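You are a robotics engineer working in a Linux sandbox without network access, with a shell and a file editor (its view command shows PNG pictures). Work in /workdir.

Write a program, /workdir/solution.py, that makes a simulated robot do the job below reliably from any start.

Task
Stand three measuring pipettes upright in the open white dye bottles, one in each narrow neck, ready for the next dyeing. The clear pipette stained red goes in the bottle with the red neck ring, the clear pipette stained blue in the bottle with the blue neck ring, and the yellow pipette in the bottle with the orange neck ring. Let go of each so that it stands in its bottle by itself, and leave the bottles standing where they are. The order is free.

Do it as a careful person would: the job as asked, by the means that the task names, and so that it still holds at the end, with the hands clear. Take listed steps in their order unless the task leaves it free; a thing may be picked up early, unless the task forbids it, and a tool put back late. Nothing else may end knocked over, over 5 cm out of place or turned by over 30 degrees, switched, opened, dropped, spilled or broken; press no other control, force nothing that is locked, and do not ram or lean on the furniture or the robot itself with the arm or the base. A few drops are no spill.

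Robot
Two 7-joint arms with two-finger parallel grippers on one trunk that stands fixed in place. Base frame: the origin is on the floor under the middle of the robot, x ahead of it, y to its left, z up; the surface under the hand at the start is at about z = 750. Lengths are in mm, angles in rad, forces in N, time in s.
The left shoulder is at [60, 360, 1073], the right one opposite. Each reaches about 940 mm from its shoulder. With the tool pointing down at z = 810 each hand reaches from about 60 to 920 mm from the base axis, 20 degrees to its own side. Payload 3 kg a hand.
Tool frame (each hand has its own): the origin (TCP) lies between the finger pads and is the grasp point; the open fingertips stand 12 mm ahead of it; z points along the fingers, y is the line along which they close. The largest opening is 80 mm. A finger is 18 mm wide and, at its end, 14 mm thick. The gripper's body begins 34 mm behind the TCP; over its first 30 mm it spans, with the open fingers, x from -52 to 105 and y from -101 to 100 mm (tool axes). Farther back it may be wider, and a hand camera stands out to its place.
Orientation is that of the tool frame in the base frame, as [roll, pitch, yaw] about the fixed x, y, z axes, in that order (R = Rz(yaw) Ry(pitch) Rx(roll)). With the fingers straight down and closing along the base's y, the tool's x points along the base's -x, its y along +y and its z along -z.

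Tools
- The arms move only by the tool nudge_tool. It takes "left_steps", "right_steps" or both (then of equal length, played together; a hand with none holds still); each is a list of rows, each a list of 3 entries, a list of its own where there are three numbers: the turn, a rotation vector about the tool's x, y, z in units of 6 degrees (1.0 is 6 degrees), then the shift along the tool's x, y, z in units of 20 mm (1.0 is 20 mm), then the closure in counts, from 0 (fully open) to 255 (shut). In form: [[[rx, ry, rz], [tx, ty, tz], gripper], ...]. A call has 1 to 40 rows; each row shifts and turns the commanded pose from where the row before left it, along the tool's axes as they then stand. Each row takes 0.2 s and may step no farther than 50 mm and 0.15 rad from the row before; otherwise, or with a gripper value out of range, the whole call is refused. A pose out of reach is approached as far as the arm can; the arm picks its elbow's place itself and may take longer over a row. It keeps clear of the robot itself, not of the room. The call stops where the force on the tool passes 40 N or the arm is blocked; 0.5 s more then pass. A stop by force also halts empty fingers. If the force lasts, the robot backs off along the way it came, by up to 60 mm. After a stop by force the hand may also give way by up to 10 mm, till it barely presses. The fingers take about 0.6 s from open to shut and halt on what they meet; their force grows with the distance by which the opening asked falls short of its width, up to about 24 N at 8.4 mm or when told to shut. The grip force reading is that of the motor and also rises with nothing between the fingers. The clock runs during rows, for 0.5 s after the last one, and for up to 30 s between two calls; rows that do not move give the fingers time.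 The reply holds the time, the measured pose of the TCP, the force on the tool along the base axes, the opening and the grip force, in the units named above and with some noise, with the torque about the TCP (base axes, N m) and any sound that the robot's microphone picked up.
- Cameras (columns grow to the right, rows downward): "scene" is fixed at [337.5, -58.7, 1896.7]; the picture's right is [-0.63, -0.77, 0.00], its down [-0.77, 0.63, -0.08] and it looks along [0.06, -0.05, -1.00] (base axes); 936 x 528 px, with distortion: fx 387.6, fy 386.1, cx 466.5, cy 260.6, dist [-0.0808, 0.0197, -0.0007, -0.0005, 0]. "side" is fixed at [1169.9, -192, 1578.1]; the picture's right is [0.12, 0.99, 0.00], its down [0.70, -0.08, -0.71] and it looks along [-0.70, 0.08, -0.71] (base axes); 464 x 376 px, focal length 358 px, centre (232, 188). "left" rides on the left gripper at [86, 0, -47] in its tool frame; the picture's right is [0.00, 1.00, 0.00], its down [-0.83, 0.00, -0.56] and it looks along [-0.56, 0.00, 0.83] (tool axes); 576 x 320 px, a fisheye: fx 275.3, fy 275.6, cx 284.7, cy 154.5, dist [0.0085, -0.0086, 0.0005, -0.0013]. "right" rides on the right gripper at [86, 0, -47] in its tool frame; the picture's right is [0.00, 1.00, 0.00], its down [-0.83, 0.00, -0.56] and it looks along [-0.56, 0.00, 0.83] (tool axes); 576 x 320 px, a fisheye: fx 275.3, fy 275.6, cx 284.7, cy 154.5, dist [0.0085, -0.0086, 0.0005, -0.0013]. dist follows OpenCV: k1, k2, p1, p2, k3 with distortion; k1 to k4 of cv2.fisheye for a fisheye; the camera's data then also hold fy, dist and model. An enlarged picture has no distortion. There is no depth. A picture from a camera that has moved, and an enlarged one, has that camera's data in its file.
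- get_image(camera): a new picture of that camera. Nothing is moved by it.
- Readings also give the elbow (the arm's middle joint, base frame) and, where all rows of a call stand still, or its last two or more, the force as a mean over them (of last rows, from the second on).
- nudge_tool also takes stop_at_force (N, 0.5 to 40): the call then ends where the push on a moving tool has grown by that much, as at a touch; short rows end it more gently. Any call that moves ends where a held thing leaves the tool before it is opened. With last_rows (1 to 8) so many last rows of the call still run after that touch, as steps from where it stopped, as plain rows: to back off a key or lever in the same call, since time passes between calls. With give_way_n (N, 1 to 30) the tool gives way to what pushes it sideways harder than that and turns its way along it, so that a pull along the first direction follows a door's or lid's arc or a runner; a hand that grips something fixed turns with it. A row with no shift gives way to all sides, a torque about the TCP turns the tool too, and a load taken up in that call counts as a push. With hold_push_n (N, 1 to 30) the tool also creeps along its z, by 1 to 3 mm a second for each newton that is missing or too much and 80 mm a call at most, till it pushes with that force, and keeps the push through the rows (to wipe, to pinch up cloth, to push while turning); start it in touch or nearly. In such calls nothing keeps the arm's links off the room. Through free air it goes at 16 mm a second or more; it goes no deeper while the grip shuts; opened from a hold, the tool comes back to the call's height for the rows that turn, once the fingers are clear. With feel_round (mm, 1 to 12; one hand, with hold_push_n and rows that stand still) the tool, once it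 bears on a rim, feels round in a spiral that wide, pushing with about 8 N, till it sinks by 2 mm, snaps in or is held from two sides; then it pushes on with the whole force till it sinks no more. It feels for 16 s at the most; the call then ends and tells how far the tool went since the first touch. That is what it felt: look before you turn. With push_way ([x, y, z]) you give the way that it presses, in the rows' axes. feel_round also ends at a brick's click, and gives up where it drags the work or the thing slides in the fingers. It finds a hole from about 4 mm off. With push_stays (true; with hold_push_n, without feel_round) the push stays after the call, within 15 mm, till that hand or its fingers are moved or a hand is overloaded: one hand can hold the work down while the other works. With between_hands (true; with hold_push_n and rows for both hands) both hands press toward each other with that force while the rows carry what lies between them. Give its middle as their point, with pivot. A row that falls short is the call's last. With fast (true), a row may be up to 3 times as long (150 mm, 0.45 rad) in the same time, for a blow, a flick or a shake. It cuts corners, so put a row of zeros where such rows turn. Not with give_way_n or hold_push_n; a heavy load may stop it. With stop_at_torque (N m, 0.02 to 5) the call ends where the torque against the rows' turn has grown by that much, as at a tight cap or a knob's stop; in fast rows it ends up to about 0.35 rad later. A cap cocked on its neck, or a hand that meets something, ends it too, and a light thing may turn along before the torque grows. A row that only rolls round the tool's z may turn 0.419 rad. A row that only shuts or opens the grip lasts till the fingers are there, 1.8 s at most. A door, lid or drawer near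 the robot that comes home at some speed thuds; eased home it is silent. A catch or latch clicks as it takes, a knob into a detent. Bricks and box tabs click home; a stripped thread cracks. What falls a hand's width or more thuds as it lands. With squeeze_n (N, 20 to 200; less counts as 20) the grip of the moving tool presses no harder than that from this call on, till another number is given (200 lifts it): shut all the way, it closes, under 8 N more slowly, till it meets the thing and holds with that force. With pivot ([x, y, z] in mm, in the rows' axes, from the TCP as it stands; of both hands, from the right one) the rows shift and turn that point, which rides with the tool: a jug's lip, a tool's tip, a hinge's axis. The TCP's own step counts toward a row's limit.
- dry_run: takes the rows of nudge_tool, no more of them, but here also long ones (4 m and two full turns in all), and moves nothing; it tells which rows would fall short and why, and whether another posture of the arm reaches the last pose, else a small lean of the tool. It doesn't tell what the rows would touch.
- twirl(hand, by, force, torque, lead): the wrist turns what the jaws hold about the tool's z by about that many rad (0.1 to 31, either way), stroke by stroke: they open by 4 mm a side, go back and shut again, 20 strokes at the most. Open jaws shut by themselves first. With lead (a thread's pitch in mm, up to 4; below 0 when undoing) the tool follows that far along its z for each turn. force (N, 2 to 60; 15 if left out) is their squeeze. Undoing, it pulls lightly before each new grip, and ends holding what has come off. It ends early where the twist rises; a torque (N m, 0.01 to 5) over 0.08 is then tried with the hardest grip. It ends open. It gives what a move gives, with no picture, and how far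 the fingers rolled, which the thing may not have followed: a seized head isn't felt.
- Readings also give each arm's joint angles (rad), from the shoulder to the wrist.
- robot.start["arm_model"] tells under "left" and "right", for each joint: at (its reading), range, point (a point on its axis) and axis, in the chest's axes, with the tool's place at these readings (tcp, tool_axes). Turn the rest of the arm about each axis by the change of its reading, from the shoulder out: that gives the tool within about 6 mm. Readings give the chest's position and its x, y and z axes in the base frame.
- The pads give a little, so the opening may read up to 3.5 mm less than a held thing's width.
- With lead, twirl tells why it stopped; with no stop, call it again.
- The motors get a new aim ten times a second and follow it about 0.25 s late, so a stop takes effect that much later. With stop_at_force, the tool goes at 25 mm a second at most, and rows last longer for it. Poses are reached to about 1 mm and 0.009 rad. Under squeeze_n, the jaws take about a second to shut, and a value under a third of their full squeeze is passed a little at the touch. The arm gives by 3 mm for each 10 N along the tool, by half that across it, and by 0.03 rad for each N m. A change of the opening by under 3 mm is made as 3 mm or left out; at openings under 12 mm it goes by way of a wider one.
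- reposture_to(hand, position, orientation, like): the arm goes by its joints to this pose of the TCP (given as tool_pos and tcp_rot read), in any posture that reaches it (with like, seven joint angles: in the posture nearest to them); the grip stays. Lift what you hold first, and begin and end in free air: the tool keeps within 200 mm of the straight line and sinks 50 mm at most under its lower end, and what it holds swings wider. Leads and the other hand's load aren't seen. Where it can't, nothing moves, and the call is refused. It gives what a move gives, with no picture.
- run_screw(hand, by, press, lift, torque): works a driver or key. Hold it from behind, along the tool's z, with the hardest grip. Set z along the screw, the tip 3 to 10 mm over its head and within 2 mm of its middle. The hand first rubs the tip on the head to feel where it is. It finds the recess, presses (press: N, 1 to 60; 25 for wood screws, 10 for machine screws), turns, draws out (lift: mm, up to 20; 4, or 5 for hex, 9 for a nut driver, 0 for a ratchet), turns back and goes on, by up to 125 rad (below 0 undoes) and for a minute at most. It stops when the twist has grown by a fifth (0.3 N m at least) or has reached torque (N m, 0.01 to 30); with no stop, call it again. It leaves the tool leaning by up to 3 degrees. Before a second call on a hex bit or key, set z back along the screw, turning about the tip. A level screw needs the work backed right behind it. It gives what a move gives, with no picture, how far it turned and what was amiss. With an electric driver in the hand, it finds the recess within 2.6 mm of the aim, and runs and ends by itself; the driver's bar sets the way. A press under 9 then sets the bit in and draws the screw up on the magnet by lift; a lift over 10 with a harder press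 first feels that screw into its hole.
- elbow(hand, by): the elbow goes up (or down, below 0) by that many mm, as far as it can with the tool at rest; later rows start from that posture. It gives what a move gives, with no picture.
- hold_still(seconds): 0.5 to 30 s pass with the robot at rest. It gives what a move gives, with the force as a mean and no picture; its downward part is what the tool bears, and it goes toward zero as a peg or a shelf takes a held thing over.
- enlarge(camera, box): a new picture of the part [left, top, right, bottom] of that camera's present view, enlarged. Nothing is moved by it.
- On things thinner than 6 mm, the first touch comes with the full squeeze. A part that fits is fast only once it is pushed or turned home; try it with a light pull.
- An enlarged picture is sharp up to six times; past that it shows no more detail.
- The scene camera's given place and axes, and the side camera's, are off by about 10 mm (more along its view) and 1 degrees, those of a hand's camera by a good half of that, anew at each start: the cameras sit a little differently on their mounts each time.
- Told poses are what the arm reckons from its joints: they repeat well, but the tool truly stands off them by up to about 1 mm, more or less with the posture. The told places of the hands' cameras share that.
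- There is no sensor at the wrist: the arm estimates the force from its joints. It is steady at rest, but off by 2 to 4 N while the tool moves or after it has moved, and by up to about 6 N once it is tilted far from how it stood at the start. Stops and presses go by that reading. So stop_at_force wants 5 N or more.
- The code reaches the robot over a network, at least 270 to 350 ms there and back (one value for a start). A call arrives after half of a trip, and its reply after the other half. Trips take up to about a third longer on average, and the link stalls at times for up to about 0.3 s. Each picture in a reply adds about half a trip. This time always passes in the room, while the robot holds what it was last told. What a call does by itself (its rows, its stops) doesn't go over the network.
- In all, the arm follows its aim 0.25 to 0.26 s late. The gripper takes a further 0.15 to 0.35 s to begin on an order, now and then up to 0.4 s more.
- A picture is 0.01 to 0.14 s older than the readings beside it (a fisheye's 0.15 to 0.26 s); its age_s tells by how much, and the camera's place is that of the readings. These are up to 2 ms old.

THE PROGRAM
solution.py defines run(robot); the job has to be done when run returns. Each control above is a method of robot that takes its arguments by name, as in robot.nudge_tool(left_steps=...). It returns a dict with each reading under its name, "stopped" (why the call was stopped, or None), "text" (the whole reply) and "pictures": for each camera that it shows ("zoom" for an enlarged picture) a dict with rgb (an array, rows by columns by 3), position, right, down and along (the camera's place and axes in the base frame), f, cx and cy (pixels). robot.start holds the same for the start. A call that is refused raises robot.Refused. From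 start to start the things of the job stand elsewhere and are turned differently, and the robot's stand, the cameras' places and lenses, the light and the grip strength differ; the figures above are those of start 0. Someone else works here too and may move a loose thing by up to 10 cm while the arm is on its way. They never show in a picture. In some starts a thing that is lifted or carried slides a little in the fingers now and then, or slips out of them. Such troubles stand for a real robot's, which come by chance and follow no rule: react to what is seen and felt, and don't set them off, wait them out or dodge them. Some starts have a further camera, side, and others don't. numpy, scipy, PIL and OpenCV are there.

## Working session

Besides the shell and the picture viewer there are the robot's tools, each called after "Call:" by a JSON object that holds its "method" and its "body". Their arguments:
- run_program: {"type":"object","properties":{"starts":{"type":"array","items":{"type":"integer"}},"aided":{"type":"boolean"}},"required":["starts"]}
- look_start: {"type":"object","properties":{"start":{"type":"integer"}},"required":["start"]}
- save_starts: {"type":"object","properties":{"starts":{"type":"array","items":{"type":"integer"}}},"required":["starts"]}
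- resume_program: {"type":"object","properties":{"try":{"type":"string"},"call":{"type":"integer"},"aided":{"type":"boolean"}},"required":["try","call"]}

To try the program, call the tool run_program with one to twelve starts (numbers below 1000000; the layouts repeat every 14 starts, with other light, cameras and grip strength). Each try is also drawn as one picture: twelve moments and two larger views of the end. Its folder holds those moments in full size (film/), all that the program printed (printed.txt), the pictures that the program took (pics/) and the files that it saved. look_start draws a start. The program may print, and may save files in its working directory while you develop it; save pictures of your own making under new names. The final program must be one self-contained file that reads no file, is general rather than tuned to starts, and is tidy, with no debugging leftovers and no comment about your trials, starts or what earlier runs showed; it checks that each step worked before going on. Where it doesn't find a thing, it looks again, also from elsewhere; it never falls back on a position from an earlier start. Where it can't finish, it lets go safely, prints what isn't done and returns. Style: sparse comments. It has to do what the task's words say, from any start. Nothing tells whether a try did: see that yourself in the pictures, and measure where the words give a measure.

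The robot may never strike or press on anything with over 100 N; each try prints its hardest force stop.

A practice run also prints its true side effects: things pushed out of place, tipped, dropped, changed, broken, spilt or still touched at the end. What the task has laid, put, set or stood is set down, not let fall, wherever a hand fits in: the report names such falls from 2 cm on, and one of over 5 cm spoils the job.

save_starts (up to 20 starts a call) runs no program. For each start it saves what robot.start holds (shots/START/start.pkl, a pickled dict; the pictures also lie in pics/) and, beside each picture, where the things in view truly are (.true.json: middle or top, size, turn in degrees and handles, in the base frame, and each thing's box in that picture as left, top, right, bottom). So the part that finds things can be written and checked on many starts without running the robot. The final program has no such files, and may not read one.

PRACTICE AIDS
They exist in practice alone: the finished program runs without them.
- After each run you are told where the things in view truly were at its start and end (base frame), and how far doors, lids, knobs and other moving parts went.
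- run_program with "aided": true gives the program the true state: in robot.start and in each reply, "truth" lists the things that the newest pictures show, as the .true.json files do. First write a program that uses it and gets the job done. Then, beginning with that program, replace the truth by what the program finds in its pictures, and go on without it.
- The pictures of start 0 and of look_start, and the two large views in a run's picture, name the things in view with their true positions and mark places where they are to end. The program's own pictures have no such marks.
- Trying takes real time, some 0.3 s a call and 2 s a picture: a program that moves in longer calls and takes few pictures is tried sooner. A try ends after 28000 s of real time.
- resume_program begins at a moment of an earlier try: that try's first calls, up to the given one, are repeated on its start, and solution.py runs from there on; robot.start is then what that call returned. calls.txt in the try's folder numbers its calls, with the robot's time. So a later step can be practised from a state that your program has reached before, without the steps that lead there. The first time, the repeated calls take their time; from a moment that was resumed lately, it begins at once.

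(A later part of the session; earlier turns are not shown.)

```bash
cd /workdir && ls runs/031_start406 runs/031_start406/film | head -60; cat runs/031_start406/printed.txt | tail -20; ls shots | head; cat shots/0/pics/000_scene.true.json 2>/dev/null | head -120
```

```text
runs/031_start406:
calls.txt
film
film.png
log_023_rods.pkl
log_036_rods.pkl
log_043_stray.pkl
log_057_load.pkl
log_057_watch.pkl
log_066_load.pkl
log_066_watch.pkl
log_068_stray.pkl
log_070_stray.pkl
log_089_rods.pkl
log_096_stray.pkl
log_107_load.pkl
log_107_watch.pkl
log_109_stray.pkl
log_111_stray.pkl
log_144_rods.pkl
log_156_rods.pkl
log_163_stray.pkl
log_176_load.pkl
log_176_watch.pkl
log_181_load.pkl
log_181_watch.pkl
log_183_stray.pkl
log_185_stray.pkl
log_202_standing.pkl
log_202_watch.pkl
log_209_standing.pkl
log_209_watch.pkl
log_213_standing.pkl
log_213_watch.pkl
notes.txt
pics
printed.txt
solution.py
state_051_hover.pkl
state_058_hover.pkl
state_103_hover.pkl
state_111_over.pkl
state_171_hover.pkl
state_177_hover.pkl
state_185_over.pkl
terr_036.pkl
terr_089.pkl
terr_156.pkl

runs/031_start406/film:
00_0s.png
01_19s.png
02_41s.png
03_88s.png
04_134s.png
05_169s.png
06_201s.png
07_270s.png
08_319s.png
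09_377s.png
0
1
10
11
12
13
14
15
16
17
{"time_s": 0.0, "things": [{"name": "red-stained pipette", "centre": [707.0, -148.0, 801.0], "size": [148.0, 10.0, 13.0], "yaw": 154.0, "tilt": 24, "foot_top_z": [765.0, 837.0], "box": [400, 154, 408, 186]}, {"name": "dye bottle", "centre": [390.0, -50.0, 808.0], "size": [43.0, 43.0, 116.0], "yaw": 90.0, "tilt": 0, "foot_top_z": [750.0, 866.0], "box": [441, 265, 457, 281]}, {"name": "blue-stained pipette", "centre": [822.0, -335.0, 800.0], "size": [148.0, 10.0, 13.0], "yaw": 93.0, "tilt": 0, "foot_top_z": [794.0, 807.0], "box": [411, 86, 445, 115]}, {"name": "dye bottle", "centre": [340.0, -200.0, 808.0], "size": [43.0, 43.0, 116.0], "yaw": 90.0, "tilt": 0, "foot_top_z": [750.0, 866.0], "box": [492, 243, 509, 261]}, {"name": "yellow pipette", "centre": [316.0, 149.0, 755.0], "size": [148.0, 10.0, 13.0], "yaw": 173.0, "tilt": 2, "foot_top_z": [746.0, 764.0]}, {"name": "dye bottle", "centre": [370.0, 70.0, 808.0], "size": [43.0, 43.0, 116.0], "yaw": 90.0, "tilt": 0, "foot_top_z": [750.0, 866.0], "box": [413, 298, 430, 315]}, {"name": "orange-dotted dough ball", "centre": [555.0, -330.0, 774.0], "size": [50.0, 50.0, 42.0], "yaw": 90.0, "tilt": 0, "foot_top_z": [753.0, 795.0], "box": [476, 162, 493, 179]}, {"name": "blue-patched dough ball", "centre": [622.0, -401.0, 775.0], "size": [54.0, 49.0, 43.0], "yaw": 90.0, "tilt": 0, "foot_top_z": [753.0, 796.0], "box": [479, 138, 491, 148]}, {"name": "orange-flecked dough ball", "centre": [575.0, -418.0, 774.0], "size": [52.0, 46.0, 41.0], "yaw": 90.0, "tilt": 0, "foot_top_z": [753.0, 794.0], "box": [494, 149, 508, 156]}, {"name": "split dough ball", "centre": [621.0, -269.0, 774.0], "size": [48.0, 50.0, 42.0], "yaw": 90.0, "tilt": 0, "foot_top_z": [753.0, 795.0], "box": [447, 158, 464, 176]},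 {"name": "plastic bowl", "centre": [510.0, -460.0, 780.0], "size": [119.0, 117.0, 55.0], "yaw": 90.0, "tilt": 0, "foot_top_z": [753.0, 808.0], "box": [509, 153, 537, 171]}, {"name": "blue-striped dough ball", "centre": [726.0, -440.0, 775.0], "size": [51.0, 51.0, 44.0], "yaw": 90.0, "tilt": 0, "foot_top_z": [753.0, 797.0]}, {"name": "dented dough ball", "centre": [580.0, -529.0, 776.0], "size": [51.0, 54.0, 45.0], "yaw": 90.0, "tilt": 0, "foot_top_z": [753.0, 798.0]}, {"name": "green pipette", "centre": [587.0, 168.0, 755.0], "size": [148.0, 10.0, 13.0], "yaw": 101.0, "tilt": 2, "foot_top_z": [746.0, 764.0]}, {"name": "speckled dough ball", "centre": [770.0, -386.0, 775.0], "size": [52.0, 52.0, 45.0], "yaw": 90.0, "tilt": 0, "foot_top_z": [753.0, 798.0], "box": [443, 98, 459, 115]}, {"name": "plastic bowl", "centre": [485.0, 150.0, 777.0], "size": [116.0, 114.0, 55.0], "yaw": 90.0, "tilt": 0, "foot_top_z": [750.0, 805.0], "box": [353, 274, 394, 314]}]}
```

View /workdir/runs/031_start406/film.png

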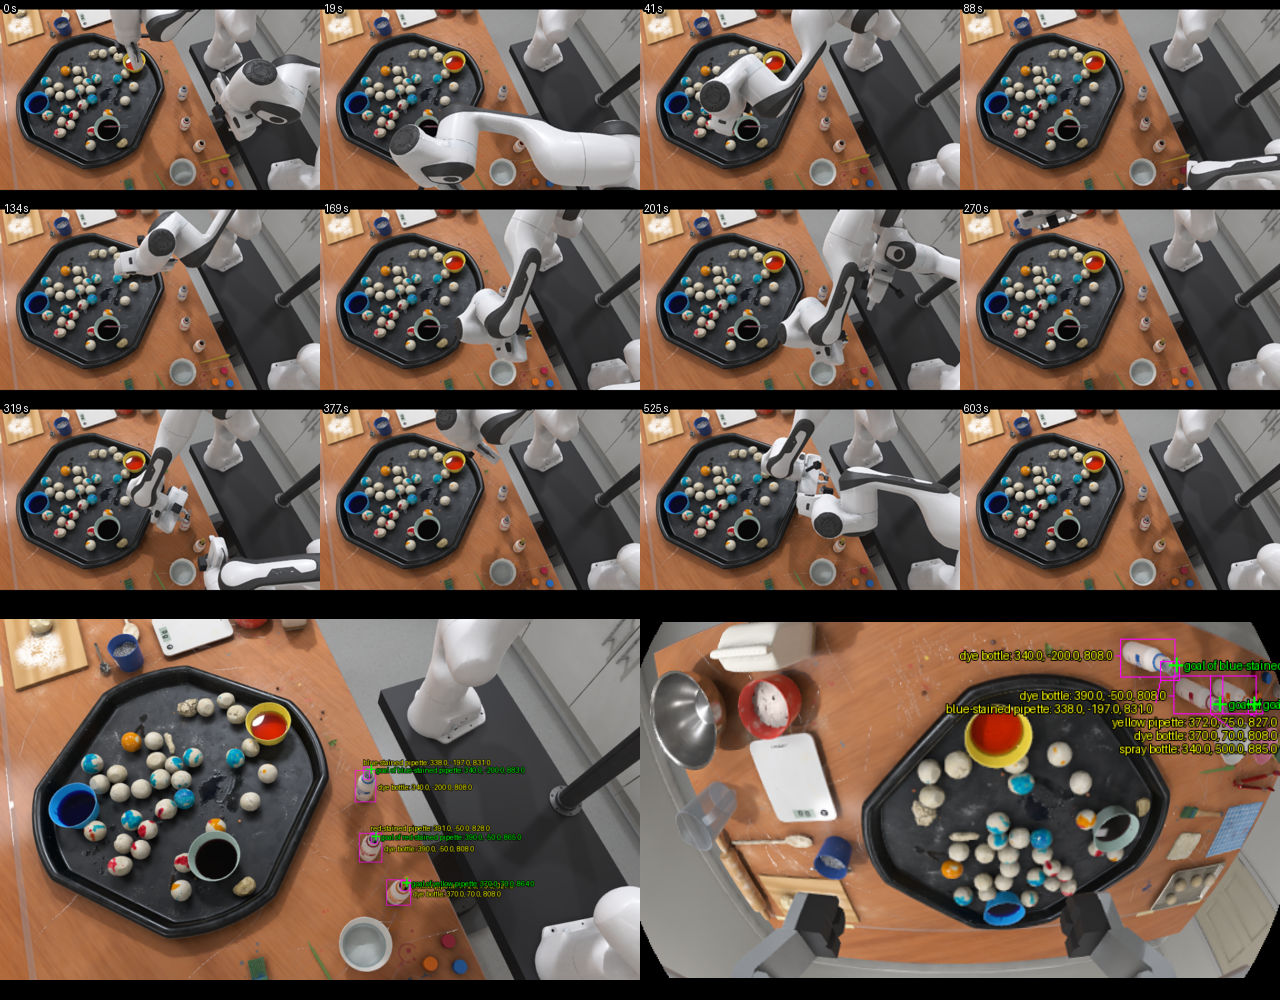

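```bash
cd /workdir && cat ends.py && python ends.py runs/031_start406 runs/031_start407 && ls runs/031_start406/pics | tail -12
```

```text
import glob,cv2,sys,numpy as np
rows=[]
for d in sys.argv[1:]:
    fs=sorted(glob.glob(d+"/pics/*zoom*.png"))[-6:]
    r=np.hstack([cv2.resize(cv2.imread(f),(220,220),interpolation=cv2.INTER_AREA) for f in fs]); cv2.putText(r,d[-3:],(5,22),0,0.8,(255,255,255),2); rows.append(r)
cv2.imwrite("v/a.png",np.vstack(rows))
235_zoom.json
235_zoom.png
237_zoom.json
237_zoom.png
243_zoom.json
243_zoom.png
245_zoom.json
245_zoom.png
247_zoom.json
247_zoom.png
249_zoom.json
249_zoom.png
```

```bash
cd /workdir && python -c "
import cv2
im=cv2.imread('runs/031_start406/film.png'); print(im.shape)
c=im[740:920,340:560]
cv2.imwrite('v/b.png',cv2.resize(c,None,fx=5,fy=5,interpolation=cv2.INTER_CUBIC))
"; ls runs/031_start406/film; ls start0 start0/pics
```

```text
(1000, 1280, 3)
00_0s.png
01_19s.png
02_41s.png
03_88s.png
04_134s.png
05_169s.png
06_201s.png
07_270s.png
08_319s.png
09_377s.png
10_525s.png
11_603s.png
start0:
pics

start0/pics:
000_left.json
000_left.png
000_right.json
000_right.png
000_scene.json
000_scene.png
000_side.json
000_side.png
```

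View /workdir/v/b.png

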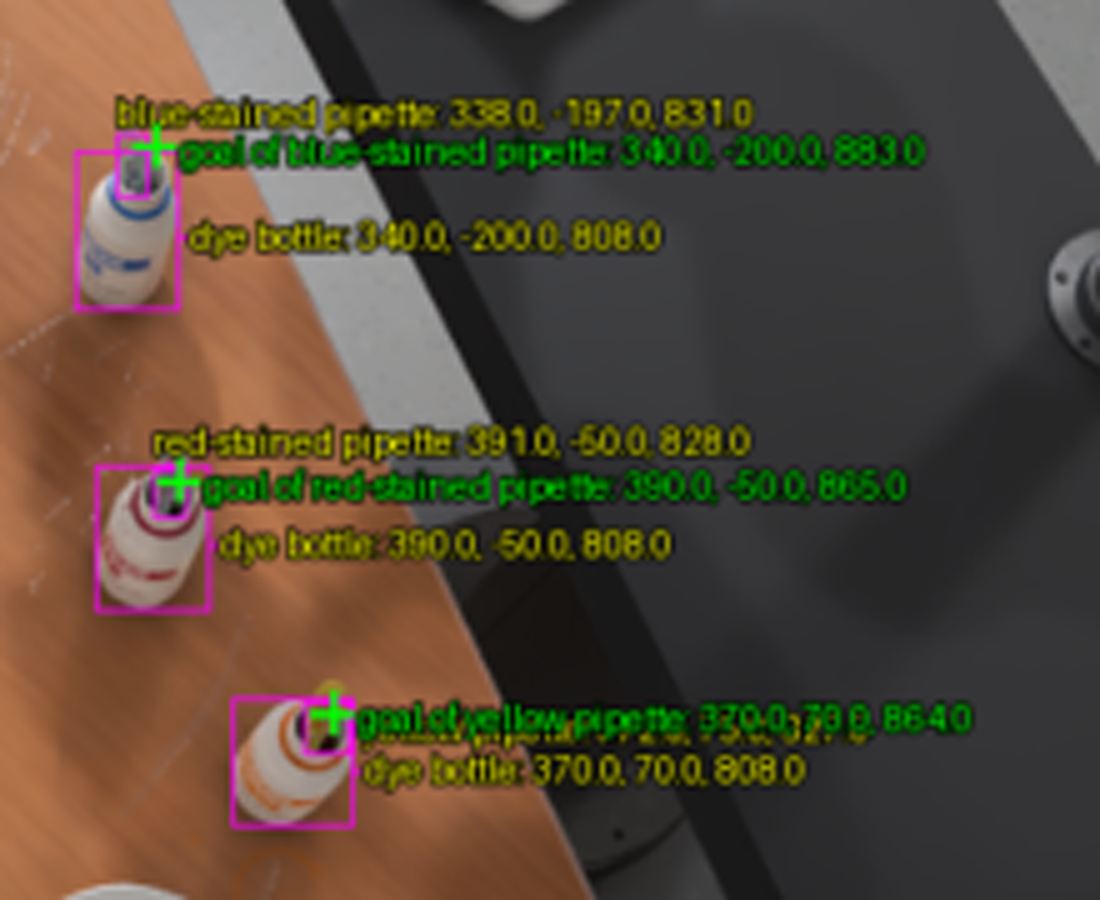

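View /workdir/v/a.png

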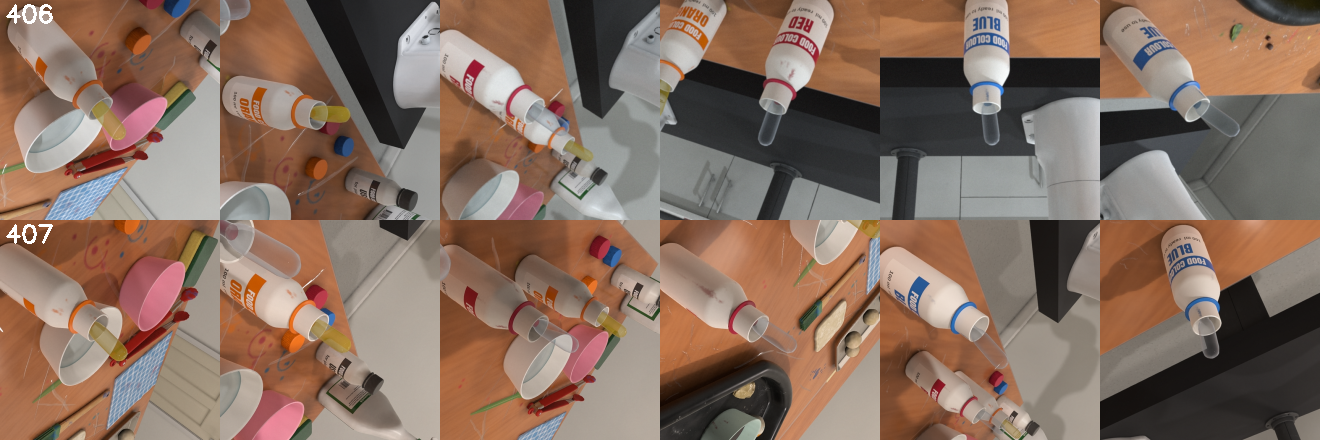

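```bash
cd /workdir && tail -45 runs/031_start406/calls.txt | cut -c1-150; cat dev_tail.py | head -80
```

```text
170 509.5 s reposture_to
171 510.6 s nudge_tool
172 512.7 s reposture_to
173 514.6 s reposture_to
174 515.0 s enlarge
175 517.9 s reposture_to
176 518.3 s enlarge
177 520.8 s nudge_tool
178 524.6 s reposture_to
179 525.0 s enlarge
180 528.8 s reposture_to
181 529.1 s enlarge
182 532.2 s nudge_tool
183 532.5 s enlarge
184 535.5 s nudge_tool
185 535.9 s enlarge
186 539.0 s nudge_tool
187 542.5 s reposture_to
188 545.7 s nudge_tool
189 548.8 s nudge_tool
190 550.5 s nudge_tool
191 553.3 s nudge_tool
192 556.1 s nudge_tool
193 558.6 s reposture_to
194 560.5 s reposture_to
195 564.1 s nudge_tool
196 566.0 s nudge_tool
197 567.9 s nudge_tool
198 569.6 s nudge_tool
199 572.9 s reposture_to
200 573.3 s enlarge
201 575.9 s reposture_to
202 576.3 s enlarge
203 579.4 s reposture_to
204 582.5 s reposture_to
205 584.4 s nudge_tool
206 587.6 s reposture_to
207 587.9 s enlarge
208 591.7 s reposture_to
209 592.1 s enlarge
210 595.3 s reposture_to
211 595.7 s enlarge
212 598.2 s reposture_to
213 598.6 s enlarge
214 603.2 s reposture_to


# ================= development log
import pickle, time, traceback
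LOG = []
class Spy:
    def __init__(s, robot): s.r = robot; s.truth = {}; s.t = 0; s.n = 0; s.last = robot.start; s.note(robot.start)
    def note(s, r):
        s.t = r.get('t', s.t)
        for t in r.get('truth', []): s.truth[t['name'] + (str(round(t['centre'][1] / 1000)) if 0 else '')] = t
    def __getattr__(s, k):
        a = getattr(s.r, k)
        if k in ('start', 'Refused'): return a
        def f(**kw):
            try: r = a(**kw)
            except s.r.Refused as e:
                say('  REFUSED', k, e, {x: np.round(y, 2).tolist() for x, y in kw.items() if x in ('position', 'like')}, 'from', s.last['left_joint angles'], s.last['right_joint angles'], kw.get('hand')); raise
            s.note(r); s.n += 1; s.last = r if 't' in r and 'left_tool_pos' in r else s.last; s.any = r
            if r.get('stopped'): say('  stopped', k, str(r['stopped'])[:150])
            return r
        return f
SPY = None
NOTES = open('notes.txt', 'w')
def say(*a):
    with np.printoptions(precision=1, suppress=True, linewidth=200):
        print('[%3d %4.0fs]' % (SPY.n, SPY.t), *a, file=NOTES, flush=True)
def pack(v):
    return dict(jpg=cv2.imencode('.png', v.raw[..., ::-1])[1], f=v.f, centre=v.centre, told=v.told, told_axes=v.told_axes, tool=v.tool,
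                opening=v.opening, error=v.camera.error.copy(), gains=v.camera.gains.copy(), truth=getattr(v, 'truth', None))
def keep(kind, views, **kw):
    pickle.dump(dict(kind=kind, call=SPY.n, views=[pack(v) for v in views], **kw), open('log_%03d_%s.pkl' % (SPY.n, kind), 'wb'))
def rs(r): return '%.2f m=%s a=%s' % (r.score, np.round(r.middle, 1), np.round(r.axis, 3).tolist())
def rt(r): return (r.middle, r.axis, r.score)
def wrap(owner, name, after):
    get = (lambda: owner[name]) if isinstance(owner, dict) else (lambda: getattr(owner, name))
    f = get()
    def g(*a, **k):
        t = time.process_time()
        try: r = f(*a, **k)
        except Setback as e: say(name, 'SETBACK', e); raise
        after(r, time.process_time() - t, *a, **k); return r
    g.__name__ = name
    if isinstance(owner, dict): owner[name] = g
    else: setattr(owner, name, g)
G = globals()
wrap(Body, 'snap', lambda r, t, *a, **k: setattr(r, 'truth', SPY.any.get('truth')))
wrap(G, 'find_rods', lambda r, t, views, near=None: (keep('rods', views, near=near, rods=[rt(x) for x in r]), say('find_rods %.0fs' % t, len(views), ' | '.join('%.2f %s %s' % (x.score, x.middle.round(), np.round(list(stains(views, x).values()), 2).tolist()) for x in r[:5] if x.score > 0.22))))
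wrap(G, 'find_bottles', lambda r, t, views: say('bottles', {k: v.round(1).tolist() for k, v in r.items()}))
wrap(G, 'fit_load', lambda r, t, views, arm: (keep('load', views, p=arm.p, R=arm.R, prior=rt(arm.load), load=rt(r)), say('fit_load %.1fs' % t, arm.side, rs(r), 'shift %.1f' % r.distance(arm.load), 'w %.1f' % arm.width, 'base', r.from_tool(arm.p, arm.R).middle, 'each', np.round([rate_rod([v], r.from_tool(arm.p, arm.R), free_part(OUTLINE, r)) for v in views], 2).tolist())))
wrap(G, 'fit_standing', lambda r, t, views, rim: (keep('standing', views, rim=rim, rod=rt(r)), say('fit_standing', rs(r))))
wrap(G, 'stray', lambda r, t, view, rod, outline: (keep('stray', [view], rod=rt(rod), outline=outline), say('stray %.1f score %.2f' % (r, fit_rod([view], rod, ((1.2, 0.8), (0.5, 0.3)), outline).score))))
wrap(G, 'fit_bottle', lambda r, t, views, rim, reach=2.0: len(views) == 1 and say('bottle check', r[0] - rim, '%.2f' % r[1]))
def _there(r, t, self, arm, rod):
    say('still_there', r)
LASTVIEW = [None]
wrap(Body, 'snap', lambda r, t, *a, **k: LASTVIEW.__setitem__(0, r))
wrap(Observer, 'still_there', _there)
def _grip(r, t, self, rod, colour):
    arm, g, q = r
    say('plan_grip %.0fs' % t, arm.side, 'u=%d a=%.0f flip=%d roll=%.0f open=%.0f cost %.2f' % (g.kind[0], np.degrees(g.kind[1]), g.kind[2], np.degrees(np.arcsin(g.R[2, 1])), g.opening, g.cost), g.p, rs(rod))
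wrap(Planner, 'plan_grip', _grip)
wrap(Observer, 'locate', lambda r, t, self, c: pickle.dump(dict(measured=self.terrain.measured.astype(np.float16), bottles=self.terrain.bottles, work=self.terrain.work, filled=self.terrain.filled, rod=rt(r), colour=c), open('terr_%03d.pkl' % SPY.n, 'wb')))
wrap(Body, 'slide', lambda r, t, self, arm, p, *a, **k: say('  slide', arm.side, r, arm.p, 'err', arm.p - p, 'F', SPY.last[arm.side + '_ft_force']))
wrap(Body, 'grip', lambda r, t, self, arm, o: say('  grip', arm.side, o, arm.width))
wrap(Body, 'go', lambda r, t, self, arm, *a, **k: r or say('  go failed', arm.side))
wrap(Job, 'hover', lambda r, t, self, arm, rim: say('hover', arm.side, '%.0fs cost %.2f depth %.1f' % (t, r.cost, r.depth), 'z', np.round(r.R[:, 2], 2).tolist()))
wrap(Observer, 'watch', lambda r, t, *a, **k: keep('watch', r))
wrap(Job, 'come_in', lambda r, t, self, arm, p, R, q, *a: say('come_in', arm.side, p, 'z', np.round(R[:, 2], 2).tolist(), 'x', np.round(R[:, 0], 2).tolist()))
wrap(Job, 'aim', lambda r, t, *a: say('way', r))
for n in ('survey', 'pick', 'offer', 'hand_over', 'stand', 'put_down', 'recover'):
    wrap(Job, n, lambda r, t, *a, n=n: say(n, 'done', *[x for x in a[1:] if isinstance(x, str)]))

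def state(self, tag, **kw):
    pickle.dump(dict(measured=self.terrain.measured.astype(np.float16), bottles=dict(self.terrain.bottles), work=self.terrain.work, filled=self.terrain.filled,
                     arms={s: dict(p=a.p, R=a.R, q=a.q, width=a.width, opening=a.opening, load=a.load and rt(a.load)) for s, a in self.arms.items()}, **kw), open('state_%03d_%s.pkl' % (SPY.n, tag), 'wb'))
_ho = Job.hand_over
def _hand_over(self, giver, colour, depth=None):
    state(self, 'over', giver=giver.side, colour=colour, depth=depth)
    return _ho(self, giver, colour, depth)
Job.hand_over = _hand_over
```

```bash
cd /workdir && cp solution.py /tmp/solution_dev_backup.py && cat > solution.py <<'E'
import json
def run(robot):
    def show(r, tag):
        for t in r.get("truth", []):
            if "pipette" in t["name"] or "dye bottle" in t["name"]:
                print(tag, r.get("t"), json.dumps(t))
    show(robot.start, "start")
    for cam in ("scene", "left", "right"):
        show(robot.get_image(camera=cam), cam)
    robot.hold_still(seconds=20)
    show(robot.get_image(camera="scene"), "later")
E
```

```text
(no output)
```

Call:
{"method": "resume_program", "body": {"try": "031_start406", "call": 213, "aided": true}}

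```text
start 406: the program ran to its end; ended at 622 s after 5 calls; force stops 0; side effects: none; picture: runs/032_start406/film.png
truly, at the start (base frame, mm): red-stained pipette middle [707.0, -149.0, 801.0], turned 154.0 degrees; dye bottle middle [390.0, -50.0, 808.0], turned 90.0 degrees; blue-stained pipette middle [822.0, -336.0, 800.0], turned 93.0 degrees; dye bottle middle [340.0, -200.0, 808.0], turned 90.0 degrees; yellow pipette middle [316.0, 148.0, 755.0], turned 173.0 degrees; dye bottle middle [370.0, 70.0, 808.0], turned 90.0 degrees; orange-dotted dough ball middle [555.0, -330.0, 774.0], turned 90.0 degrees; split dough ball middle [621.0, -269.0, 774.0], turned 90.0 degrees; orange-flecked dough ball middle [575.0, -418.0, 774.0], turned 90.0 degrees; blue-patched dough ball middle [622.0, -401.0, 775.0], turned 90.0 degrees; plastic bowl middle [510.0, -460.0, 780.0], turned 90.0 degrees; orange and pink dough ball middle [721.0, -231.0, 775.0], turned 90.0 degrees; dented dough ball middle [580.0, -529.0, 776.0], turned 90.0 degrees; blue-striped dough ball middle [726.0, -441.0, 775.0], turned 90.0 degrees; scrap of dried leaf middle [358.0, -368.0, 752.0], turned 90.0 degrees; all-blue dough ball middle [774.0, -333.0, 775.0], turned 90.0 degrees
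truly, at the end (base frame, mm): red-stained pipette middle [391.0, -50.0, 828.0], turned -91.0 degrees; dye bottle middle [390.0, -50.0, 808.0], turned 90.0 degrees; blue-stained pipette middle [338.0, -197.0, 831.0], turned -28.0 degrees; dye bottle middle [340.0, -200.0, 808.0], turned 90.0 degrees; yellow pipette middle [372.0, 75.0, 827.0], turned -108.0 degrees; dye bottle middle [370.0, 70.0, 808.0], turned 90.0 degrees; red-stained pipette bulb middle [388.0, -56.0, 882.0], slid to -0.0 (shut 0.0, open 6.0); blue-stained pipette bulb middle [346.0, -206.0, 884.0], slid to -0.0 (shut 0.0, open 6.0); spray bottle trigger middle [372.0, 482.0, 975.0], turned to -0.0 degrees (shut 0.0, open 20.0); plastic bowl middle [485.0, 150.0, 777.0], turned 90.0 degrees; lid middle [300.0, 210.0, 758.0], turned 90.0 degrees; lid middle [360.0, 240.0, 758.0], turned 90.0 degrees; green pipette middle [587.0, 168.0, 755.0], turned 101.0 degrees; wet dough lump middle [696.0, -69.0, 763.0]; split dough ball middle [621.0, -269.0, 774.0], turned 90.0 degrees; orange-dotted dough ball middle [555.0, -330.0, 774.0], turned 90.0 degrees
truly, parts that move: yellow pipette bulb slides from 0 (shut) to 6 (open) mm: -0 at the start, -0 to 6 on the way, -0 at the end; spray bottle trigger turns from 0 (shut) to 20 (open) degrees: -0 at the start, -0 to -0 on the way, -0 at the end; blue-stained pipette bulb slides from 0 (shut) to 6 (open) mm: -0 at the start, -0 to -0 on the way, -0 at the end; red-stained pipette bulb slides from 0 (shut) to 6 (open) mm: -0 at the start, -0 to -0 on the way, -0 at the end
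one {"name": "dye bottle", "centre": [340.0, -200.0, 808.0], "size": [43.0, 43.0, 116.0], "yaw": 90.0, "tilt": 0, "foot_top_z": [750.0, 866.0]}
right None {"name": "yellow pipette", "centre": [372.0, 75.0, 827.0], "size": [148.0, 10.0, 13.0], "yaw": -108.0, "tilt": 89, "foot_top_z": [753.0, 901.0]}
right None {"name": "dye bottle", "centre": [370.0, 70.0, 808.0], "size": [43.0, 43.0, 116.0], "yaw": 90.0, "tilt": 0, "foot_top_z": [750.0, 866.0]}
right None {"name": "red-stained pipette bulb", "centre": [388.0, -56.0, 882.0], "handles": [[385.0, -59.0, 882.0]], "moves": "slides", "axis": [0.71, 0.7, 0.04], "now": -0.0, "shut_open": [0.0, 6.0]}
right None {"name": "blue-stained pipette bulb", "centre": [346.0, -206.0, 884.0], "handles": [[345.0, -209.0, 884.0]], "moves": "slides", "axis": [0.33, 0.94, 0.03], "now": -0.0, "shut_open": [0.0, 6.0]}
right None {"name": "green pipette", "centre": [587.0, 168.0, 755.0], "size": [148.0, 10.0, 13.0], "yaw": 101.0, "tilt": 2, "foot_top_z": [746.0, 764.0]}
later None {"name": "red-stained pipette", "centre": [391.0, -50.0, 828.0], "size": [148.0, 10.0, 13.0], "yaw": -91.0, "tilt": 92, "foot_top_z": [754.0, 902.0]}
later None {"name": "dye bottle", "centre": [390.0, -50.0, 808.0], "size": [43.0, 43.0, 116.0], "yaw": 90.0, "tilt": 0, "foot_top_z": [750.0, 866.0]}
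later None {"name": "blue-stained pipette", "centre": [338.0, -197.0, 831.0], "size": [148.0, 10.0, 13.0], "yaw": -28.0, "tilt": 101, "foot_top_z": [757.0, 905.0]}
later None {"name": "dye bottle", "centre": [340.0, -200.0, 808.0], "size": [43.0, 43.0, 116.0], "yaw": 90.0, "tilt": 0, "foot_top_z": [750.0, 866.0]}
later None {"name": "yellow pipette", "centre": [372.0, 75.0, 827.0], "size": [148.0, 10.0, 13.0], "yaw": -108.0, "tilt": 89, "foot_top_z": [753.0, 901.0]}
later None {"name": "dye bottle", "centre": [370.0, 70.0, 808.0], "size": [43.0, 43.0, 116.0], "yaw": 90.0, "tilt": 0, "foot_top_z": [750.0, 866.0]}
later None {"name": "red-stained pipette bulb", "centre": [388.0, -56.0, 882.0], "handles": [[385.0, -59.0, 882.0]], "moves": "slides", "axis": [0.71, 0.7, 0.04], "now": -0.0, "shut_open": [0.0, 6.0]}
later None {"name": "blue-stained pipette bulb", "centre": [346.0, -206.0, 884.0], "handles": [[345.0, -209.0, 884.0]], "moves": "slides", "axis": [0.33, 0.94, 0.03], "now": -0.0, "shut_open": [0.0, 6.0]}
later None {"name": "green pipette", "centre": [587.0, 168.0, 755.0], "size": [148.0, 10.0, 13.0], "yaw": 101.0, "tilt": 2, "foot_top_z": [746.0, 764.0]}
```

```bash
cd /workdir && cp /tmp/solution_dev_backup.py solution.py; for r in runs/031_*; do echo $r; grep -B7 "stand done" $r/notes.txt | grep -E "slide|stand done" | awk '{$1=$1};1' | cut -c1-140 | awk '/stand done/{print "   ", a[NR-2] " => " $NF} {a[NR]=$0}'; grep fit_standing $r/notes.txt | tail -3 | cut -c1-120; done
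```

```text
runs/031_start406
    [ 71 206s] slide right True [380.1 70.5 886.5] err [-0.5 0.3 -0.1] F [-0.8, -1.6, 2.2] => yellow
    [121 350s] slide left True [391.5 -51.5 889.2] err [ 0.1 0.3 -0. ] F [1.3, 1.1, 0.8] => red
    [195 564s] slide left True [ 337.5 -197.6 891.1] err [ 0.6 -0.1 0.1] F [-1.2, -1.6, 0.2] => blue
[202  576s] fit_standing 0.69 m=[370.3  73.6 827. ] a=[-0.033, -0.159, 0.987]
[209  592s] fit_standing 0.53 m=[390.6 -53.6 827.5] a=[-0.008, -0.007, 1.0]
[213  598s] fit_standing 0.62 m=[ 335.4 -198.4  832. ] a=[0.202, -0.087, 0.976]
runs/031_start407
    [ 64 184s] slide left True [479.9 226.5 884.4] err [ 0.1 0.1 -0.2] F [0.5, 2.7, -0.7] => yellow
    [115 328s] slide left True [488.4 102.6 899.2] err [1.4 0.3 0.8] F [0.3, -0.4, -0.5] => red
    [168 479s] slide left True [439.4 -51.2 896.8] err [ 0.3 -0.5 0.2] F [-0.5, 0.2, 0.0] => blue
[176  493s] fit_standing 0.57 m=[471.3 225.8 827.4] a=[0.014, -0.193, 0.981]
[180  499s] fit_standing 0.63 m=[488.  102.7 827.9] a=[-0.026, -0.001, 1.0]
[187  513s] fit_standing 0.63 m=[438.2 -50.7 833.6] a=[0.205, -0.001, 0.979]
runs/031_start411
    [ 62 173s] slide left True [378.1 174. 956.5] err [0.2 0.4 0. ] F [1.7, -0.4, 0.8] => yellow
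    [112 319s] slide left True [391.4 50.2 888.5] err [-0.1 0.1 -0.4] F [1.5, 0.3, 1.4] => red
    [163 464s] slide left True [336.6 -98.9 892. ] err [ 0. -0.4 0.2] F [1.0, -0.8, 2.2] => blue
[177  489s] fit_standing 0.49 m=[387.3  47.5 827.9] a=[0.017, -0.022, 1.0]
[185  504s] fit_standing 0.39 m=[ 343.2 -104.3  828.5] a=[0.103, 0.084, 0.991]
[189  509s] fit_standing 0.50 m=[ 337.5 -101.5  829.7] a=[0.187, 0.035, 0.982]
runs/031_start412
    [ 60 184s] slide right True [429.3 268.1 963.3] err [-0.7 0.3 -2.5] F [-1.2, 2.3, -1.3] => yellow
    [112 342s] slide left True [439.1 149.3 888.8] err [-0.1 -0.5 0.1] F [0.3, -1.4, 1.2] => red
    [162 498s] slide left True [390.4 0.3 888.1] err [-0.1 0.3 -0.7] F [-1.8, -0.6, 2.3] => blue
[170  511s] fit_standing 0.61 m=[421.9 273.  828.2] a=[-0.001, 0.011, 1.0]
[174  518s] fit_standing 0.55 m=[438.5 151.4 828.4] a=[-0.027, -0.072, 0.997]
[178  526s] fit_standing 0.65 m=[388.1   3.  831.4] a=[0.181, -0.084, 0.98]
runs/031_start416
    [ 64 184s] slide left True [479.9 225.6 884.6] err [ 0.6 -0.3 0.3] F [0.7, -0.2, -3.4] => yellow
    [155 482s] slide left True [489.2 99.1 889.2] err [-0.7 0.3 0.7] F [0.3, -1.2, -0.9] => red
    [207 629s] slide left True [439.5 -49.8 887.4] err [ 0.3 0. -0.4] F [0.0, 0.1, -1.3] => blue
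[214  645s] fit_standing 0.58 m=[467.  225.9 826.8] a=[0.067, -0.197, 0.978]
[218  655s] fit_standing 0.54 m=[493.1  99.5 826.7] a=[0.009, -0.019, 1.0]
[225  669s] fit_standing 0.48 m=[436.1 -52.  832. ] a=[0.207, 0.093, 0.974]
runs/031_start419
    [ 66 196s] slide left True [481.5 222.2 884.7] err [ 0.6 -0.7 -0. ] F [2.2, 2.0, -2.6] => yellow
    [118 339s] slide right False [488.2 96. 896. ] err [1. 0.9 4.7] F [0.5, 0.4, -1.4] => red
    [168 492s] slide left True [438.1 -49.7 887.7] err [-0.3 -0.5 0. ] F [0.3, 1.5, 0.4] => blue
[176  506s] fit_standing 0.59 m=[473.  224.8 827. ] a=[-0.087, -0.183, 0.979]
[180  512s] fit_standing 0.57 m=[487.1 100.1 827.3] a=[0.073, 0.064, 0.995]
[188  528s] fit_standing 0.55 m=[438.8 -55.  832.8] a=[0.118, 0.186, 0.975]
runs/031_start421
    [ 59 181s] slide left True [477.1 224.6 885.3] err [ 0.4 -0.4 0.4] F [5.8, -2.7, 0.6] => yellow
    [109 325s] slide left True [487.2 102.6 897.7] err [ 0.3 0.2 -0.1] F [1.8, 0.6, -0.6] => red
    [162 480s] slide left True [439.4 -49.9 897.1] err [ 0.4 -0.2 0.8] F [1.4, -0.7, 0.3] => blue
[170  494s] fit_standing 0.62 m=[471.1 219.5 828. ] a=[0.01, -0.082, 0.997]
[174  501s] fit_standing 0.47 m=[487.9  97.5 828.2] a=[-0.001, -0.026, 1.0]
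[181  516s] fit_standing 0.52 m=[439.2 -47.7 832.7] a=[0.181, -0.123, 0.976]
runs/031_start430
    [ 64 181s] slide left True [479.1 225.4 886.2] err [-0.4 -0.4 -0.1] F [2.3, 6.2, 1.9] => yellow
    [114 323s] slide left True [487.5 102.9 898. ] err [ 0.7 -0.3 0.4] F [-2.0, 5.1, 3.0] => red
    [167 474s] slide left True [440.2 -50.3 895.9] err [0.7 0. 0.3] F [0.5, 2.2, 2.8] => blue
[174  490s] fit_standing 0.66 m=[466.9 225.6 827.5] a=[0.067, -0.182, 0.981]
[178  500s] fit_standing 0.46 m=[487.7  97.5 828.1] a=[0.09, 0.083, 0.992]
[185  513s] fit_standing 0.53 m=[439.1 -50.7 832.9] a=[0.14, -0.105, 0.985]
runs/031_start433
    [ 65 184s] slide left True [476.8 225.9 885.5] err [-0.4 0.2 -0.4] F [-0.5, -0.9, 0.3] => yellow
    [115 326s] slide left True [488. 102.8 897.7] err [0.8 0. 0.5] F [0.6, -0.4, -1.0] => red
    [166 472s] slide left True [440.1 -49.9 897. ] err [-0.1 -0.2 -0.1] F [0.9, 0.0, 0.5] => blue
[174  485s] fit_standing 0.61 m=[469.8 226.4 827.5] a=[0.024, -0.192, 0.981]
[178  492s] fit_standing 0.57 m=[489.3 100.7 828.1] a=[0.006, -0.081, 0.997]
[186  506s] fit_standing 0.43 m=[434.1 -46.5 829.7] a=[0.219, -0.015, 0.976]
runs/031_start435
    [ 59 170s] slide left True [476.1 224.9 886.7] err [-0.7 -0.3 -0.2] F [3.1, -0.7, 1.9] => yellow
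    [108 311s] slide left True [487.1 104.1 890.9] err [-0.5 0.5 0.4] F [-0.2, -0.4, 3.5] => red
    [161 463s] slide left True [439.8 -50.5 895.6] err [ 0.1 -0.1 -0.5] F [-0.2, -0.6, 1.9] => blue
[169  477s] fit_standing 0.61 m=[468.5 224.9 827.6] a=[0.013, -0.178, 0.984]
[173  484s] fit_standing 0.60 m=[489.6 101.4 827.9] a=[0.09, -0.039, 0.995]
[181  500s] fit_standing 0.66 m=[438.8 -49.2 833.6] a=[0.009, -0.188, 0.982]
```

```bash
cd /workdir && tail -50 runs/031_start406/notes.txt | cut -c1-170; cat runs/032_start406/printed.txt | cut -c1-220 | head -20
```

```text
[144  390s] survey done
[156  443s] bottles {}
[156  443s] find_rods 13s 6 0.59 [ 821. -335.  801.] [0.0, 0.81, 0.0] | 0.36 [ 768. -552.  759.] [0.0, 0.0, 0.0] | 0.33 [ 943. -250.  786.] [-0.33, 0.0, 0.0] | 0.33 [ 763
[158  473s] plan_grip 9s right u=-18 a=76 flip=-1 roll=0 open=34 cost 0.00 [ 821.5 -353.4  802.3] 0.83 m=[ 820.5 -335.5  800.6] a=[-0.052, 0.999, -0.001]
[159  484s]   grip right 34.0 33.9
[162  491s]   slide right True [ 821.3 -353.   876.1] err [-0.2  0.4 -0.2] F [-0.8, -0.6, 0.2]
[163  491s] stray 0.0 score 0.58
[163  491s] still_there True
[164  494s]   slide right True [ 821.6 -353.7  826.2] err [ 0.1 -0.3 -0.1] F [-0.3, 0.0, 0.6]
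[165  498s]   slide right True [ 821.8 -352.8  802.7] err [0.3 0.6 0.4] F [0.4, -0.1, -0.6]
[166  501s]   grip right 0 6.8
[167  503s]   slide right True [ 821.1 -353.1  902.8] err [-0.5 -0.5 -0.1] F [0.3, 0.1, -1.2]
[167  503s] pick done blue
[171  511s]   slide right True [ 340.7 -200.3  945.2] err [-0.6  0.2 -0.2] F [1.6, -2.0, 2.4]
[171  511s] come_in right [ 341.3 -200.5  945.4] z [-0.84, 0.49, -0.24] x [-0.21, 0.12, 0.97]
[171  511s] hover right 1s cost 2.34 depth 40.0 z [-0.84, 0.49, -0.24]
[176  518s] fit_load 0.3s right 0.48 m=[16.9  0.7  0.4] a=[0.979, -0.001, -0.203] shift 6.0 w 6.8 base [ 337.6 -197.7  961. ] each [0.49, 0.46]
[176  518s] bottles {'blue': [340.8, -200.1, 866.7]}
[177  521s]   slide right True [ 344.2 -202.8  946.3] err [ 0.5 -0.2  0.1] F [1.6, -2.9, 2.0]
[177  521s] hover right 1s cost 1.60 depth 40.0 z [-0.85, 0.49, -0.2]
[181  529s] fit_load 0.3s right 0.47 m=[15.6  0.3 -0.1] a=[0.979, 0.0, -0.202] shift 1.4 w 6.8 base [ 341.5 -200.7  961.5] each [0.49, 0.46]
[181  529s] bottles {'blue': [340.9, -200.8, 866.4]}
[181  529s] way [ -0.6  -0.  -61.1]
[182  532s]   slide right True [ 343.2 -202.3  931.6] err [-0.2  0.3  0.5] F [1.5, -2.8, 3.1]
[183  532s] bottle check [0.2 0.1 0. ] 0.55
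[183  532s] stray 0.0 score 0.54
[184  536s]   slide right True [ 343.5 -202.4  884.9] err [ 0.1  0.2 -0.2] F [1.7, -1.7, 3.0]
[185  536s] bottle check [0.3 0.2 0. ] 0.49
[185  536s] stray 0.0 score 0.44
[186  539s]   grip left 36.0 35.7
[188  546s]   slide left True [ 336.7 -197.4  960.4] err [-0.1  0.5  0.3] F [-0.9, -0.5, 1.3]
[188  546s] come_in left [ 336.8 -197.9  960.1] z [0.56, -0.33, -0.76] x [-0.66, 0.38, -0.65]
[189  549s]   grip left 0 6.7
[190  550s]   grip right 36.0 35.8
[191  553s]   slide right True [ 386.9 -227.2  885.1] err [ 0.1  0.1 -0.1] F [-0.4, -3.1, 2.5]
[192  556s]   slide right True [ 477.9 -279.8  974.9] err [ 0.4 -0.6 -1. ] F [1.6, -2.5, 3.7]
[194  560s] hand_over done blue
[195  564s]   slide left True [ 337.5 -197.6  891.1] err [ 0.6 -0.1  0.1] F [-1.2, -1.6, 0.2]
[196  566s]   grip left 48.0 47.9
[197  568s]   slide left True [ 336.4 -197.7  960.7] err [-1.1 -0.1 -0.5] F [0.3, -1.1, -0.1]
[197  568s] stand done blue
[198  570s]   grip left 80.0 79.9
[202  576s] bottles {'yellow': [370.1, 70.0, 866.6]}
[202  576s] fit_standing 0.69 m=[370.3  73.6 827. ] a=[-0.033, -0.159, 0.987]
[205  584s]   grip right 80.0 80.0
[209  592s] bottles {'red': [390.4, -50.1, 867.1]}
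[209  592s] fit_standing 0.53 m=[390.6 -53.6 827.5] a=[-0.008, -0.007, 1.0]
[213  598s] bottles {'blue': [339.8, -200.1, 867.2]}
[213  598s] fit_standing 0.62 m=[ 335.4 -198.4  832. ] a=[0.202, -0.087, 0.976]
[214  603s] end
start 598.6 {"name": "red-stained pipette", "centre": [391.0, -50.0, 828.0], "size": [148.0, 10.0, 13.0], "yaw": -91.0, "tilt": 92, "foot_top_z": [754.0, 902.0]}
start 598.6 {"name": "dye bottle", "centre": [390.0, -50.0, 808.0], "size": [43.0, 43.0, 116.0], "yaw": 90.0, "tilt": 0, "foot_top_z": [750.0, 866.0]}
start 598.6 {"name": "blue-stained pipette", "centre": [338.0, -197.0, 831.0], "size": [148.0, 10.0, 13.0], "yaw": -28.0, "tilt": 101, "foot_top_z": [757.0, 905.0]}
start 598.6 {"name": "dye bottle", "centre": [340.0, -200.0, 808.0], "size": [43.0, 43.0, 116.0], "yaw": 90.0, "tilt": 0, "foot_top_z": [750.0, 866.0]}
start 598.6 {"name": "yellow pipette", "centre": [372.0, 75.0, 827.0], "size": [148.0, 10.0, 13.0], "yaw": -108.0, "tilt": 89, "foot_top_z": [753.0, 901.0]}
start 598.6 {"name": "dye bottle", "centre": [370.0, 70.0, 808.0], "size": [43.0, 43.0, 116.0], "yaw": 90.0, "tilt": 0, "foot_top_z": [750.0, 866.0]}
start 598.6 {"name": "yellow pipette bulb", "centre": [368.0, 63.0, 880.0], "handles": [[367.0, 59.0, 879.0]], "moves": "slides", "axis": [0.22, 0.96, 0.17], "now": -0.0, "shut_open": [0.0, 6.0]}
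start 598.6 {"name": "blue-stained pipette bulb", "centre": [346.0, -206.0, 884.0], "handles": [[345.0, -209.0, 884.0]], "moves": "slides", "axis": [0.33, 0.94, 0.03], "now": -0.0, "shut_open": [0.0, 6.0]}
start 598.6 {"name": "green pipette", "centre": [587.0, 168.0, 755.0], "size": [148.0, 10.0, 13.0], "yaw": 101.0, "tilt": 2, "foot_top_z": [746.0, 764.0]}
scene None {"name": "red-stained pipette", "centre": [391.0, -50.0, 828.0], "size": [148.0, 10.0, 13.0], "yaw": -91.0, "tilt": 92, "foot_top_z": [754.0, 902.0]}
scene None {"name": "dye bottle", "centre": [390.0, -50.0, 808.0], "size": [43.0, 43.0, 116.0], "yaw": 90.0, "tilt": 0, "foot_top_z": [750.0, 866.0]}
scene None {"name": "blue-stained pipette", "centre": [338.0, -197.0, 831.0], "size": [148.0, 10.0, 13.0], "yaw": -28.0, "tilt": 101, "foot_top_z": [757.0, 905.0]}
scene None {"name": "dye bottle", "centre": [340.0, -200.0, 808.0], "size": [43.0, 43.0, 116.0], "yaw": 90.0, "tilt": 0, "foot_top_z": [750.0, 866.0]}
scene None {"name": "yellow pipette", "centre": [372.0, 75.0, 827.0], "size": [148.0, 10.0, 13.0], "yaw": -108.0, "tilt": 89, "foot_top_z": [753.0, 901.0]}
scene None {"name": "dye bottle", "centre": [370.0, 70.0, 808.0], "size": [43.0, 43.0, 116.0], "yaw": 90.0, "tilt": 0, "foot_top_z": [750.0, 866.0]}
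scene None {"name": "red-stained pipette bulb", "centre": [388.0, -56.0, 882.0], "handles": [[385.0, -59.0, 882.0]], "moves": "slides", "axis": [0.71, 0.7, 0.04], "now": -0.0, "shut_open": [0.0, 6.0]}
scene None {"name": "yellow pipette bulb", "centre": [368.0, 63.0, 880.0], "handles": [[367.0, 59.0, 879.0]], "moves": "slides", "axis": [0.22, 0.96, 0.17], "now": -0.0, "shut_open": [0.0, 6.0]}
scene None {"name": "blue-stained pipette bulb", "centre": [346.0, -206.0, 884.0], "handles": [[345.0, -209.0, 884.0]], "moves": "slides", "axis": [0.33, 0.94, 0.03], "now": -0.0, "shut_open": [0.0, 6.0]}
scene None {"name": "green pipette", "centre": [587.0, 168.0, 755.0], "size": [148.0, 10.0, 13.0], "yaw": 101.0, "tilt": 2, "foot_top_z": [746.0, 764.0]}
left None {"name": "red-stained pipette", "centre": [391.0, -50.0, 828.0], "size": [148.0, 10.0, 13.0], "yaw": -91.0, "tilt": 92, "foot_top_z": [754.0, 902.0]}
```

```bash
cd /workdir && cat > solution.py <<'E'
import json, numpy as np
from scipy.spatial.transform import Rotation
def run(robot):
    def show(tag):
        r = robot.get_image(camera="scene"); tr = r.get("truth", [])
        if not any(t["name"] == "blue-stained pipette bulb" for t in tr):
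            tr = robot.get_image(camera="left").get("truth", [])
        print(tag, [(t["name"][13:], t["centre"], t.get("tilt"), t.get("foot_top_z")) for t in tr if t["name"].startswith("blue-stained")])
    s = robot.start
    R = Rotation.from_euler("xyz", s["left_tcp_rot"]).as_matrix()
    def step(dz, g):
        d = R.T @ np.array([0, 0, dz]) / 20
        r = robot.nudge_tool(left_steps=[[[0, 0, 0], d.tolist(), g], [[0,0,0],[0,0,0],g], [[0,0,0],[0,0,0],g], [[0,0,0],[0,0,0],g]])
        print("  tool", r["t"], r["left_tool_pos"], r["left_ft_force"], r["left_grip_width"])
    show("held")
    step(-2, 255); show("down 2")
    step(-1, 255); show("down 3")
    step(0, 200); show("open 17")
    for i in range(3):
        robot.hold_still(seconds=1); show("wait")
    step(0, 100); show("open 48")
    for i in range(3):
        robot.hold_still(seconds=3); show("wait")
E
```

```text
(no output)
```

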